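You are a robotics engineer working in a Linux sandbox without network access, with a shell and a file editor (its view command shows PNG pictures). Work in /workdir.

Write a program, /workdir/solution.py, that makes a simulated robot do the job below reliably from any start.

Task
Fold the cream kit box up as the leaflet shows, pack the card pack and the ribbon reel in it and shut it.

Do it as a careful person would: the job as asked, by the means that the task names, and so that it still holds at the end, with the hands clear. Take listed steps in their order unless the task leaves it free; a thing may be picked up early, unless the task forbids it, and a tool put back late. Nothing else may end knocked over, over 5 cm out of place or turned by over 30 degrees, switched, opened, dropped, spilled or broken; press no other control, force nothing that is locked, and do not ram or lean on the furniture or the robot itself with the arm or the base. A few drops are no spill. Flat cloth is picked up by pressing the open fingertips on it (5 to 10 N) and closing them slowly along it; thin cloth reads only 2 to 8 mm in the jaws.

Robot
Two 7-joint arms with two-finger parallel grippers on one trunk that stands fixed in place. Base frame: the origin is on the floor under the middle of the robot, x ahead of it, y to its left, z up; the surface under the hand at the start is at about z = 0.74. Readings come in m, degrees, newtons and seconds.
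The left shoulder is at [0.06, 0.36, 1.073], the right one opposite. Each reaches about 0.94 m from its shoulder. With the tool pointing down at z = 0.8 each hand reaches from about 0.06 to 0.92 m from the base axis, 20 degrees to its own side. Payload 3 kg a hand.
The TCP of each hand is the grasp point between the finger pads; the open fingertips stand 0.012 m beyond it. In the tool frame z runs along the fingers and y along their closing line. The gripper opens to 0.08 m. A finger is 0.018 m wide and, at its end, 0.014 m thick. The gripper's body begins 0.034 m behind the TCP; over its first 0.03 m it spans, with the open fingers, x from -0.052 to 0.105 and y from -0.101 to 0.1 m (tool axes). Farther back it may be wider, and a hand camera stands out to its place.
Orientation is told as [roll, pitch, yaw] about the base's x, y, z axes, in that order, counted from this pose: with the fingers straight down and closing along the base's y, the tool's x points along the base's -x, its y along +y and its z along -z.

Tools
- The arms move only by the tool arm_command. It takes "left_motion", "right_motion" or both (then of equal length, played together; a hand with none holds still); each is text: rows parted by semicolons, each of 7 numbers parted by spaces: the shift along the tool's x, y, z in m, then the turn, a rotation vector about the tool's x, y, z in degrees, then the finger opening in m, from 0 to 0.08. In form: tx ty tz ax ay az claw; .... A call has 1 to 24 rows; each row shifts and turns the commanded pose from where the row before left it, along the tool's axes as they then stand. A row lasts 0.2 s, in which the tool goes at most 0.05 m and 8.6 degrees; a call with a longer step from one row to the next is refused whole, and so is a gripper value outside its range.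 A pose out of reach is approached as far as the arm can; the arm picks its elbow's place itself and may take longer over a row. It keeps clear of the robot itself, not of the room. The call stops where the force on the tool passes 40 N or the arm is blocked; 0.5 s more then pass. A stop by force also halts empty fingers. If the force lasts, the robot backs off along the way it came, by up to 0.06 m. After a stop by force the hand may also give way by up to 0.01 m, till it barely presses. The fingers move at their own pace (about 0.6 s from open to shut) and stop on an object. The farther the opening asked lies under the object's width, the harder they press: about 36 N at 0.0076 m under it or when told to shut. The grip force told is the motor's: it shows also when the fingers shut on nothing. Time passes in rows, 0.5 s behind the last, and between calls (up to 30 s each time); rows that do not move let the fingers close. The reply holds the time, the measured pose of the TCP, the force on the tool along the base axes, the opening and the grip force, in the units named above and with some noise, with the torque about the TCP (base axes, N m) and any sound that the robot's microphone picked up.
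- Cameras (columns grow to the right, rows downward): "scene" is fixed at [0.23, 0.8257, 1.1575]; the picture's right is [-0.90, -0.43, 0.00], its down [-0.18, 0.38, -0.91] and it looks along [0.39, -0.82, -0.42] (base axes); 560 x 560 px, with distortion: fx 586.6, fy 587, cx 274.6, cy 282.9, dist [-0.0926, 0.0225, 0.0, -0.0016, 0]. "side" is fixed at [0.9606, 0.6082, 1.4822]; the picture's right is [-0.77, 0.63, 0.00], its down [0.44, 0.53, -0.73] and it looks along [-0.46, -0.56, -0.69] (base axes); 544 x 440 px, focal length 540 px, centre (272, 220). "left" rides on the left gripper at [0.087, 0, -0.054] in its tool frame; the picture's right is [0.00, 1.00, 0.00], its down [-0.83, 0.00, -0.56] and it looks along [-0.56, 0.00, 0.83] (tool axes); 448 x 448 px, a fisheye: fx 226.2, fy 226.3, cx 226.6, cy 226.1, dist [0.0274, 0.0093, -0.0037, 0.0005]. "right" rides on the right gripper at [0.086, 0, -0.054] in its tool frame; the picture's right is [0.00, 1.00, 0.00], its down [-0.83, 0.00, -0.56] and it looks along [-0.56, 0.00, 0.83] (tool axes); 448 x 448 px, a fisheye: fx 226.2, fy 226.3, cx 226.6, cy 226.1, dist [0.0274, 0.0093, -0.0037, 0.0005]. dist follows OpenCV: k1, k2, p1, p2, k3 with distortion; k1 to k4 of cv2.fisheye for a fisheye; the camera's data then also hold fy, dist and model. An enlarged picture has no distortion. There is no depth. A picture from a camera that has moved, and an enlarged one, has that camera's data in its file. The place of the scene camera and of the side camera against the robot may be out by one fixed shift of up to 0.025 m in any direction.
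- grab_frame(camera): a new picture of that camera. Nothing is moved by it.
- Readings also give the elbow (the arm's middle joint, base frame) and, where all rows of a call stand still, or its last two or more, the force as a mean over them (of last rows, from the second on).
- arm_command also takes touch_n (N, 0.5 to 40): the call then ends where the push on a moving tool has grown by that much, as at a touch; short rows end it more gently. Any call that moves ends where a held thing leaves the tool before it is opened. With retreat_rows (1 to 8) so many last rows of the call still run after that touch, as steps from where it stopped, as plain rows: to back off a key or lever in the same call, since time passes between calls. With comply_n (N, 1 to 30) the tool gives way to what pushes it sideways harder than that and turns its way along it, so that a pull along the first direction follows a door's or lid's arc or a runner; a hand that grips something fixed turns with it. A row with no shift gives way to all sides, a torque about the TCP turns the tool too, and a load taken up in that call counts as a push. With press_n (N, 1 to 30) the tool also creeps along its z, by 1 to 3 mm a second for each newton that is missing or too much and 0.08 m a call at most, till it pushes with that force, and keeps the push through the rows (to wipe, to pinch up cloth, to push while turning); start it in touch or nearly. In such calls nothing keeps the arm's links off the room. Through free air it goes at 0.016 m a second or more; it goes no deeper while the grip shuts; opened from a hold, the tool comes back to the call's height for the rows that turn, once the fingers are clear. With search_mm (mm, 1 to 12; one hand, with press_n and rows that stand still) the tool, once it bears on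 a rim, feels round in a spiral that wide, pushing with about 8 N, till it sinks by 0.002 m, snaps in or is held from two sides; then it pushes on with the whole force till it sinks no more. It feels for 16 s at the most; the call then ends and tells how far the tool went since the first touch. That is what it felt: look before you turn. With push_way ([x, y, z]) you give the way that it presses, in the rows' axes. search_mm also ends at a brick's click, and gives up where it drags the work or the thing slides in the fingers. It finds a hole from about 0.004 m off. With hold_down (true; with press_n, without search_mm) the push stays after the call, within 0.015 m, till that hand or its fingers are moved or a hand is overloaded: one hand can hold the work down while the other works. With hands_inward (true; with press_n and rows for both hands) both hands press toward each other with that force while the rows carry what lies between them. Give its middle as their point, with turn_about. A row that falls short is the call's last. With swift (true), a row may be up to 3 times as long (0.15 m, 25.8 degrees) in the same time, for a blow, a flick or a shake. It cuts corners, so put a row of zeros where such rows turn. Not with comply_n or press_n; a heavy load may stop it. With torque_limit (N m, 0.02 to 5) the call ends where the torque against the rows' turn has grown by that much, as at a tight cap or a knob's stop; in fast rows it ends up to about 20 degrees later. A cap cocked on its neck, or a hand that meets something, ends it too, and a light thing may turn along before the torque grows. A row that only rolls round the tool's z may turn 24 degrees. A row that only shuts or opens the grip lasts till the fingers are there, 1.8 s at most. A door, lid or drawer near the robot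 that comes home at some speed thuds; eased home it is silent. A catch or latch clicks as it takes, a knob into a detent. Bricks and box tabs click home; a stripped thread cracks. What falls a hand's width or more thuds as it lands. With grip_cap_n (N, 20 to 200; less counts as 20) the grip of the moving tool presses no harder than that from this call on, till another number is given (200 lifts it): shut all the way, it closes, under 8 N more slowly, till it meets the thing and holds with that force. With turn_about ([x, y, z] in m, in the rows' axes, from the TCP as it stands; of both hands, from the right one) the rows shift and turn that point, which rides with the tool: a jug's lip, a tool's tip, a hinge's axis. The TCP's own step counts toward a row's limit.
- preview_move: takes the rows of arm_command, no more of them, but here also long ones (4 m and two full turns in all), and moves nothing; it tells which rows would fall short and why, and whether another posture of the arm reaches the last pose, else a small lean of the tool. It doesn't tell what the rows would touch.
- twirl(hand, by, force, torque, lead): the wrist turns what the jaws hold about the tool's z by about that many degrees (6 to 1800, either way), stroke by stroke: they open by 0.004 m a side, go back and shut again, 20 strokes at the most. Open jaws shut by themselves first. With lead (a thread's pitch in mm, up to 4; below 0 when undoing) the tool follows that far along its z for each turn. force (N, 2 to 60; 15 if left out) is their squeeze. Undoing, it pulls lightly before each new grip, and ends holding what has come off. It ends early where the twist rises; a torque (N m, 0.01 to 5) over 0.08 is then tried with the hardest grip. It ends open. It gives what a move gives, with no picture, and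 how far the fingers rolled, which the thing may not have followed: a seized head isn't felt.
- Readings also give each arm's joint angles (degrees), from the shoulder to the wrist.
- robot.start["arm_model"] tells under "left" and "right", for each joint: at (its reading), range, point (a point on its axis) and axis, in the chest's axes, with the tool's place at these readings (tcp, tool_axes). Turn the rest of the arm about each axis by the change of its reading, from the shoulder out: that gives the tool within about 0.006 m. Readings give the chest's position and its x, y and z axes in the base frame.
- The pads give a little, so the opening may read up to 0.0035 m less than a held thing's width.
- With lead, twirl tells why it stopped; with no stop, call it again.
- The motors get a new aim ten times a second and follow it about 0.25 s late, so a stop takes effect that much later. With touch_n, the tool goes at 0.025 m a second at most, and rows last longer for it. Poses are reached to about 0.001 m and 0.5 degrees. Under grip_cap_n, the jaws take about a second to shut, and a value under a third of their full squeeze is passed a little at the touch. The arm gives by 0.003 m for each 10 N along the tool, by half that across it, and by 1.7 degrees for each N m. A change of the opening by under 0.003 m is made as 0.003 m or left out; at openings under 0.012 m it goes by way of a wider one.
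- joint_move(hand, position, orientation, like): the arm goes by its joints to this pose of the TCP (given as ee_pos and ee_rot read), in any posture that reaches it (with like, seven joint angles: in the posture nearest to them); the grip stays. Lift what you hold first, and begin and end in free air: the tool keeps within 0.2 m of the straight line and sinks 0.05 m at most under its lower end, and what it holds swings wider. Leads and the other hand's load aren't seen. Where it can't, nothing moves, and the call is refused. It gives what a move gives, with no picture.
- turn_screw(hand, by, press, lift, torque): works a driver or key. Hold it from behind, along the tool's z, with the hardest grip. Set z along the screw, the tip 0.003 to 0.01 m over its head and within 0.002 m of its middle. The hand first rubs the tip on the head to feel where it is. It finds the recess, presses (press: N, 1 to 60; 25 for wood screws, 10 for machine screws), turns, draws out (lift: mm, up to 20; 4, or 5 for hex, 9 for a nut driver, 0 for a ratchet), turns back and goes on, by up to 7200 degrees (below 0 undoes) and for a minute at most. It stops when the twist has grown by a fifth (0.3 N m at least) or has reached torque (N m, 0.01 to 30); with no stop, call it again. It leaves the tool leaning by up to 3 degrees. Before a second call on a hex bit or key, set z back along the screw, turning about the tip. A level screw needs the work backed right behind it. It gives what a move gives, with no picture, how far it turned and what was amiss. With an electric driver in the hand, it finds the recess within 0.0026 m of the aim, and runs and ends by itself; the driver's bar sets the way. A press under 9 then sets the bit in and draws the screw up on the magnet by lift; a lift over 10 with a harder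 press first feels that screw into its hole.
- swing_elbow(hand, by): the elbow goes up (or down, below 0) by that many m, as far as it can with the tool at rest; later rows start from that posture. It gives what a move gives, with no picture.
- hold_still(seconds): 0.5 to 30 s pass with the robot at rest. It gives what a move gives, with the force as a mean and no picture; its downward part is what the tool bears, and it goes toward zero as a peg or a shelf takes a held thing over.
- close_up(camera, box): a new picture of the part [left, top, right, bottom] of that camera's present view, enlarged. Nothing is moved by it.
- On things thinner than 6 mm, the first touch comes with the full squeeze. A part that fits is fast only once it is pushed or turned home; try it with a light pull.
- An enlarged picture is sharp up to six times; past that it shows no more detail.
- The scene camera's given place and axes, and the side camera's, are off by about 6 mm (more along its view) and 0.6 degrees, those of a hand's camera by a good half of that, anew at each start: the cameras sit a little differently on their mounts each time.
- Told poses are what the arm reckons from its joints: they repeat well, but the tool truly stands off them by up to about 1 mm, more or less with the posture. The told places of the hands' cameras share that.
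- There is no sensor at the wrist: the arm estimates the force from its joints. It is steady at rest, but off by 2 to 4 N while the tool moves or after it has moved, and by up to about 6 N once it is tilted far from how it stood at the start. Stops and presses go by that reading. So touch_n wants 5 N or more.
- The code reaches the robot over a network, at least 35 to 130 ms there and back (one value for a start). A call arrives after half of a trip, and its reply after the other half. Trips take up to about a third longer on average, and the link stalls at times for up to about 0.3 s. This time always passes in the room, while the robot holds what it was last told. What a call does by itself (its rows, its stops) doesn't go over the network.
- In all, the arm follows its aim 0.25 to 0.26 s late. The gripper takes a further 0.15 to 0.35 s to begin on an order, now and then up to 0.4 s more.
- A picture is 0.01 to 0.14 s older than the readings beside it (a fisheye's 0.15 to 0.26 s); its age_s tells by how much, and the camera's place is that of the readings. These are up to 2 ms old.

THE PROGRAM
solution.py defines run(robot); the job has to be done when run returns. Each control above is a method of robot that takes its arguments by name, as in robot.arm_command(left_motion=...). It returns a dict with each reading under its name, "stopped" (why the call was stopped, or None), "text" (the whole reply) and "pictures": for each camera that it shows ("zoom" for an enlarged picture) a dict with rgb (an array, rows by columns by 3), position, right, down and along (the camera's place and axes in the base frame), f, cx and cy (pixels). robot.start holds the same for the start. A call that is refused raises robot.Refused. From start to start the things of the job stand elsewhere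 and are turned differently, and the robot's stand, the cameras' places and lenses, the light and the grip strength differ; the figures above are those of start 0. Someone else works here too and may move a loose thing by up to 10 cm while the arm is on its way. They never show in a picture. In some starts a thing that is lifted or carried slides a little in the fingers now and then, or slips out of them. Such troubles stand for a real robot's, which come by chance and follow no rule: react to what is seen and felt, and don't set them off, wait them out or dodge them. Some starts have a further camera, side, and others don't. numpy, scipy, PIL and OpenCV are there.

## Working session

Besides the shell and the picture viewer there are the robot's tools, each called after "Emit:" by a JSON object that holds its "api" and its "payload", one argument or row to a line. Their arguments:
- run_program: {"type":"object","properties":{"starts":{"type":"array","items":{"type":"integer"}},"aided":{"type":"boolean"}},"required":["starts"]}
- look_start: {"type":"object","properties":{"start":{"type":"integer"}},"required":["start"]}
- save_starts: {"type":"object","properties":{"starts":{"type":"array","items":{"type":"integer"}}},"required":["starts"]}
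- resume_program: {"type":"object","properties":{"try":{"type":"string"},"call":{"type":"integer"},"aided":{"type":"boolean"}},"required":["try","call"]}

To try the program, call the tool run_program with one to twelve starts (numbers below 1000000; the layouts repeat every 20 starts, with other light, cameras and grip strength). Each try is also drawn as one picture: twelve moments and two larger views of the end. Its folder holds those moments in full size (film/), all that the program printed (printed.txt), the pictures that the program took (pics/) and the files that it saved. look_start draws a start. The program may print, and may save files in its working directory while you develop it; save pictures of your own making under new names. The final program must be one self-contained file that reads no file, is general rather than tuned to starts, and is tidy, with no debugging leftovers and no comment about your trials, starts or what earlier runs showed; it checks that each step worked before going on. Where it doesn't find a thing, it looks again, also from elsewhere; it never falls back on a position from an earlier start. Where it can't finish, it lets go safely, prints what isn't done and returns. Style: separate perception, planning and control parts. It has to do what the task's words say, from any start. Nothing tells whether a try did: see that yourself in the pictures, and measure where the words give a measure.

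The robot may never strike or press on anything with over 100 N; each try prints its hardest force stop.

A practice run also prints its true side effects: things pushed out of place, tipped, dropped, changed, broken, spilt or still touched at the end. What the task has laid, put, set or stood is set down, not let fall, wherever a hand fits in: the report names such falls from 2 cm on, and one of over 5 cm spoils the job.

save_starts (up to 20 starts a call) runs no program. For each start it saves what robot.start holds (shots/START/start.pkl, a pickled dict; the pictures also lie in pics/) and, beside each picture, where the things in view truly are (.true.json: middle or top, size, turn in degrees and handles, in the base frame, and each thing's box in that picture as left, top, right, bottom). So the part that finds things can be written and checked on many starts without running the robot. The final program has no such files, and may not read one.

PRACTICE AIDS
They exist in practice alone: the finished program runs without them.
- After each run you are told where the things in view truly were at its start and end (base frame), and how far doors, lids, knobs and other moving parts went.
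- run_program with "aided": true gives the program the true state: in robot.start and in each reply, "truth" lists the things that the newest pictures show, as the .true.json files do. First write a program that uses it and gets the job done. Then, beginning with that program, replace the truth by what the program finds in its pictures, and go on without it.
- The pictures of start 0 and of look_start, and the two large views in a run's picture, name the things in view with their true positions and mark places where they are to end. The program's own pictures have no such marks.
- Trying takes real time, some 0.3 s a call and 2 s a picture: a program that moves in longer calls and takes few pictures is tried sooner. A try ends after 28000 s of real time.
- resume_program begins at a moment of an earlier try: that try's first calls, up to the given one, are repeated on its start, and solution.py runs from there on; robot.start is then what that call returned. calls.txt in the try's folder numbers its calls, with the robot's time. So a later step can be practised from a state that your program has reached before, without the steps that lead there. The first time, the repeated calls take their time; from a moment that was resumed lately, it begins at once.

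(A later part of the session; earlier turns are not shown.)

View /tmp/ends.png

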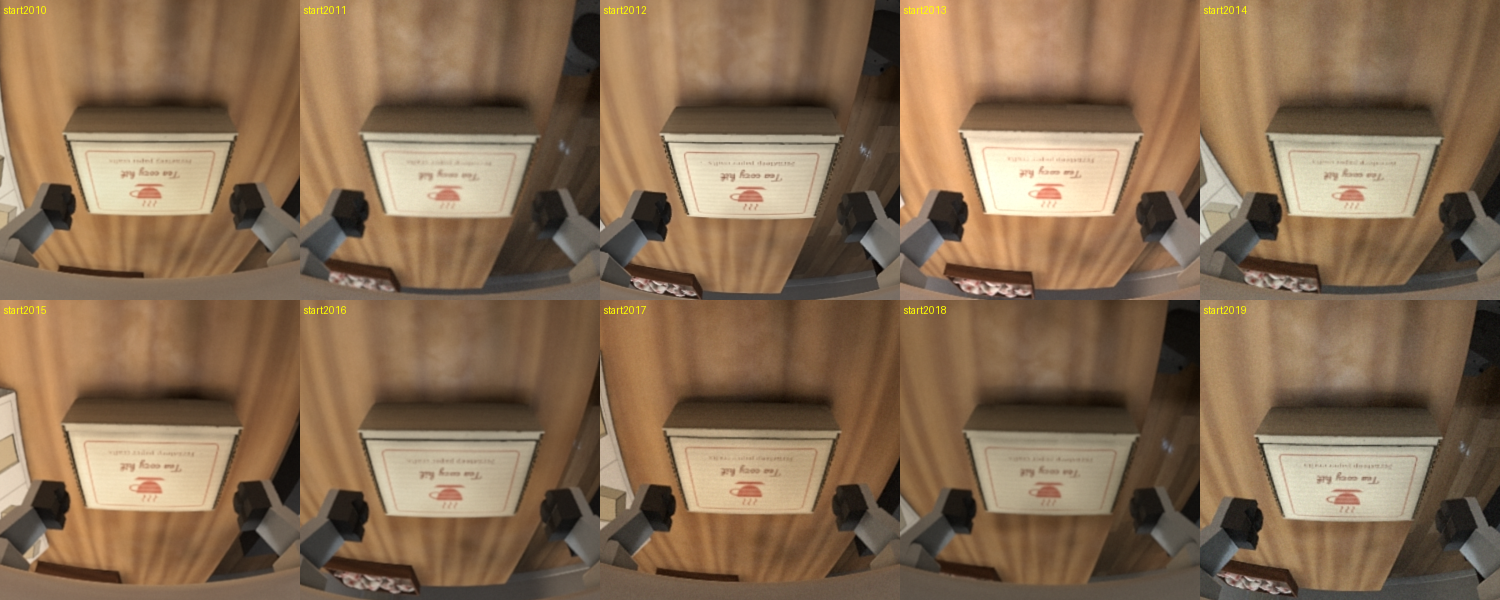

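```bash
cd /workdir && cmp solution.py dev/final_v1.py && echo identical && python3 -m py_compile solution.py && echo compiles && wc -l solution.py && grep -nE "open\(|imread|imwrite|pickle|np\.load|np\.save|truth" solution.py || echo "no file access or truth use"
```

```text
identical
compiles
1828 solution.py
no file access or truth use
```

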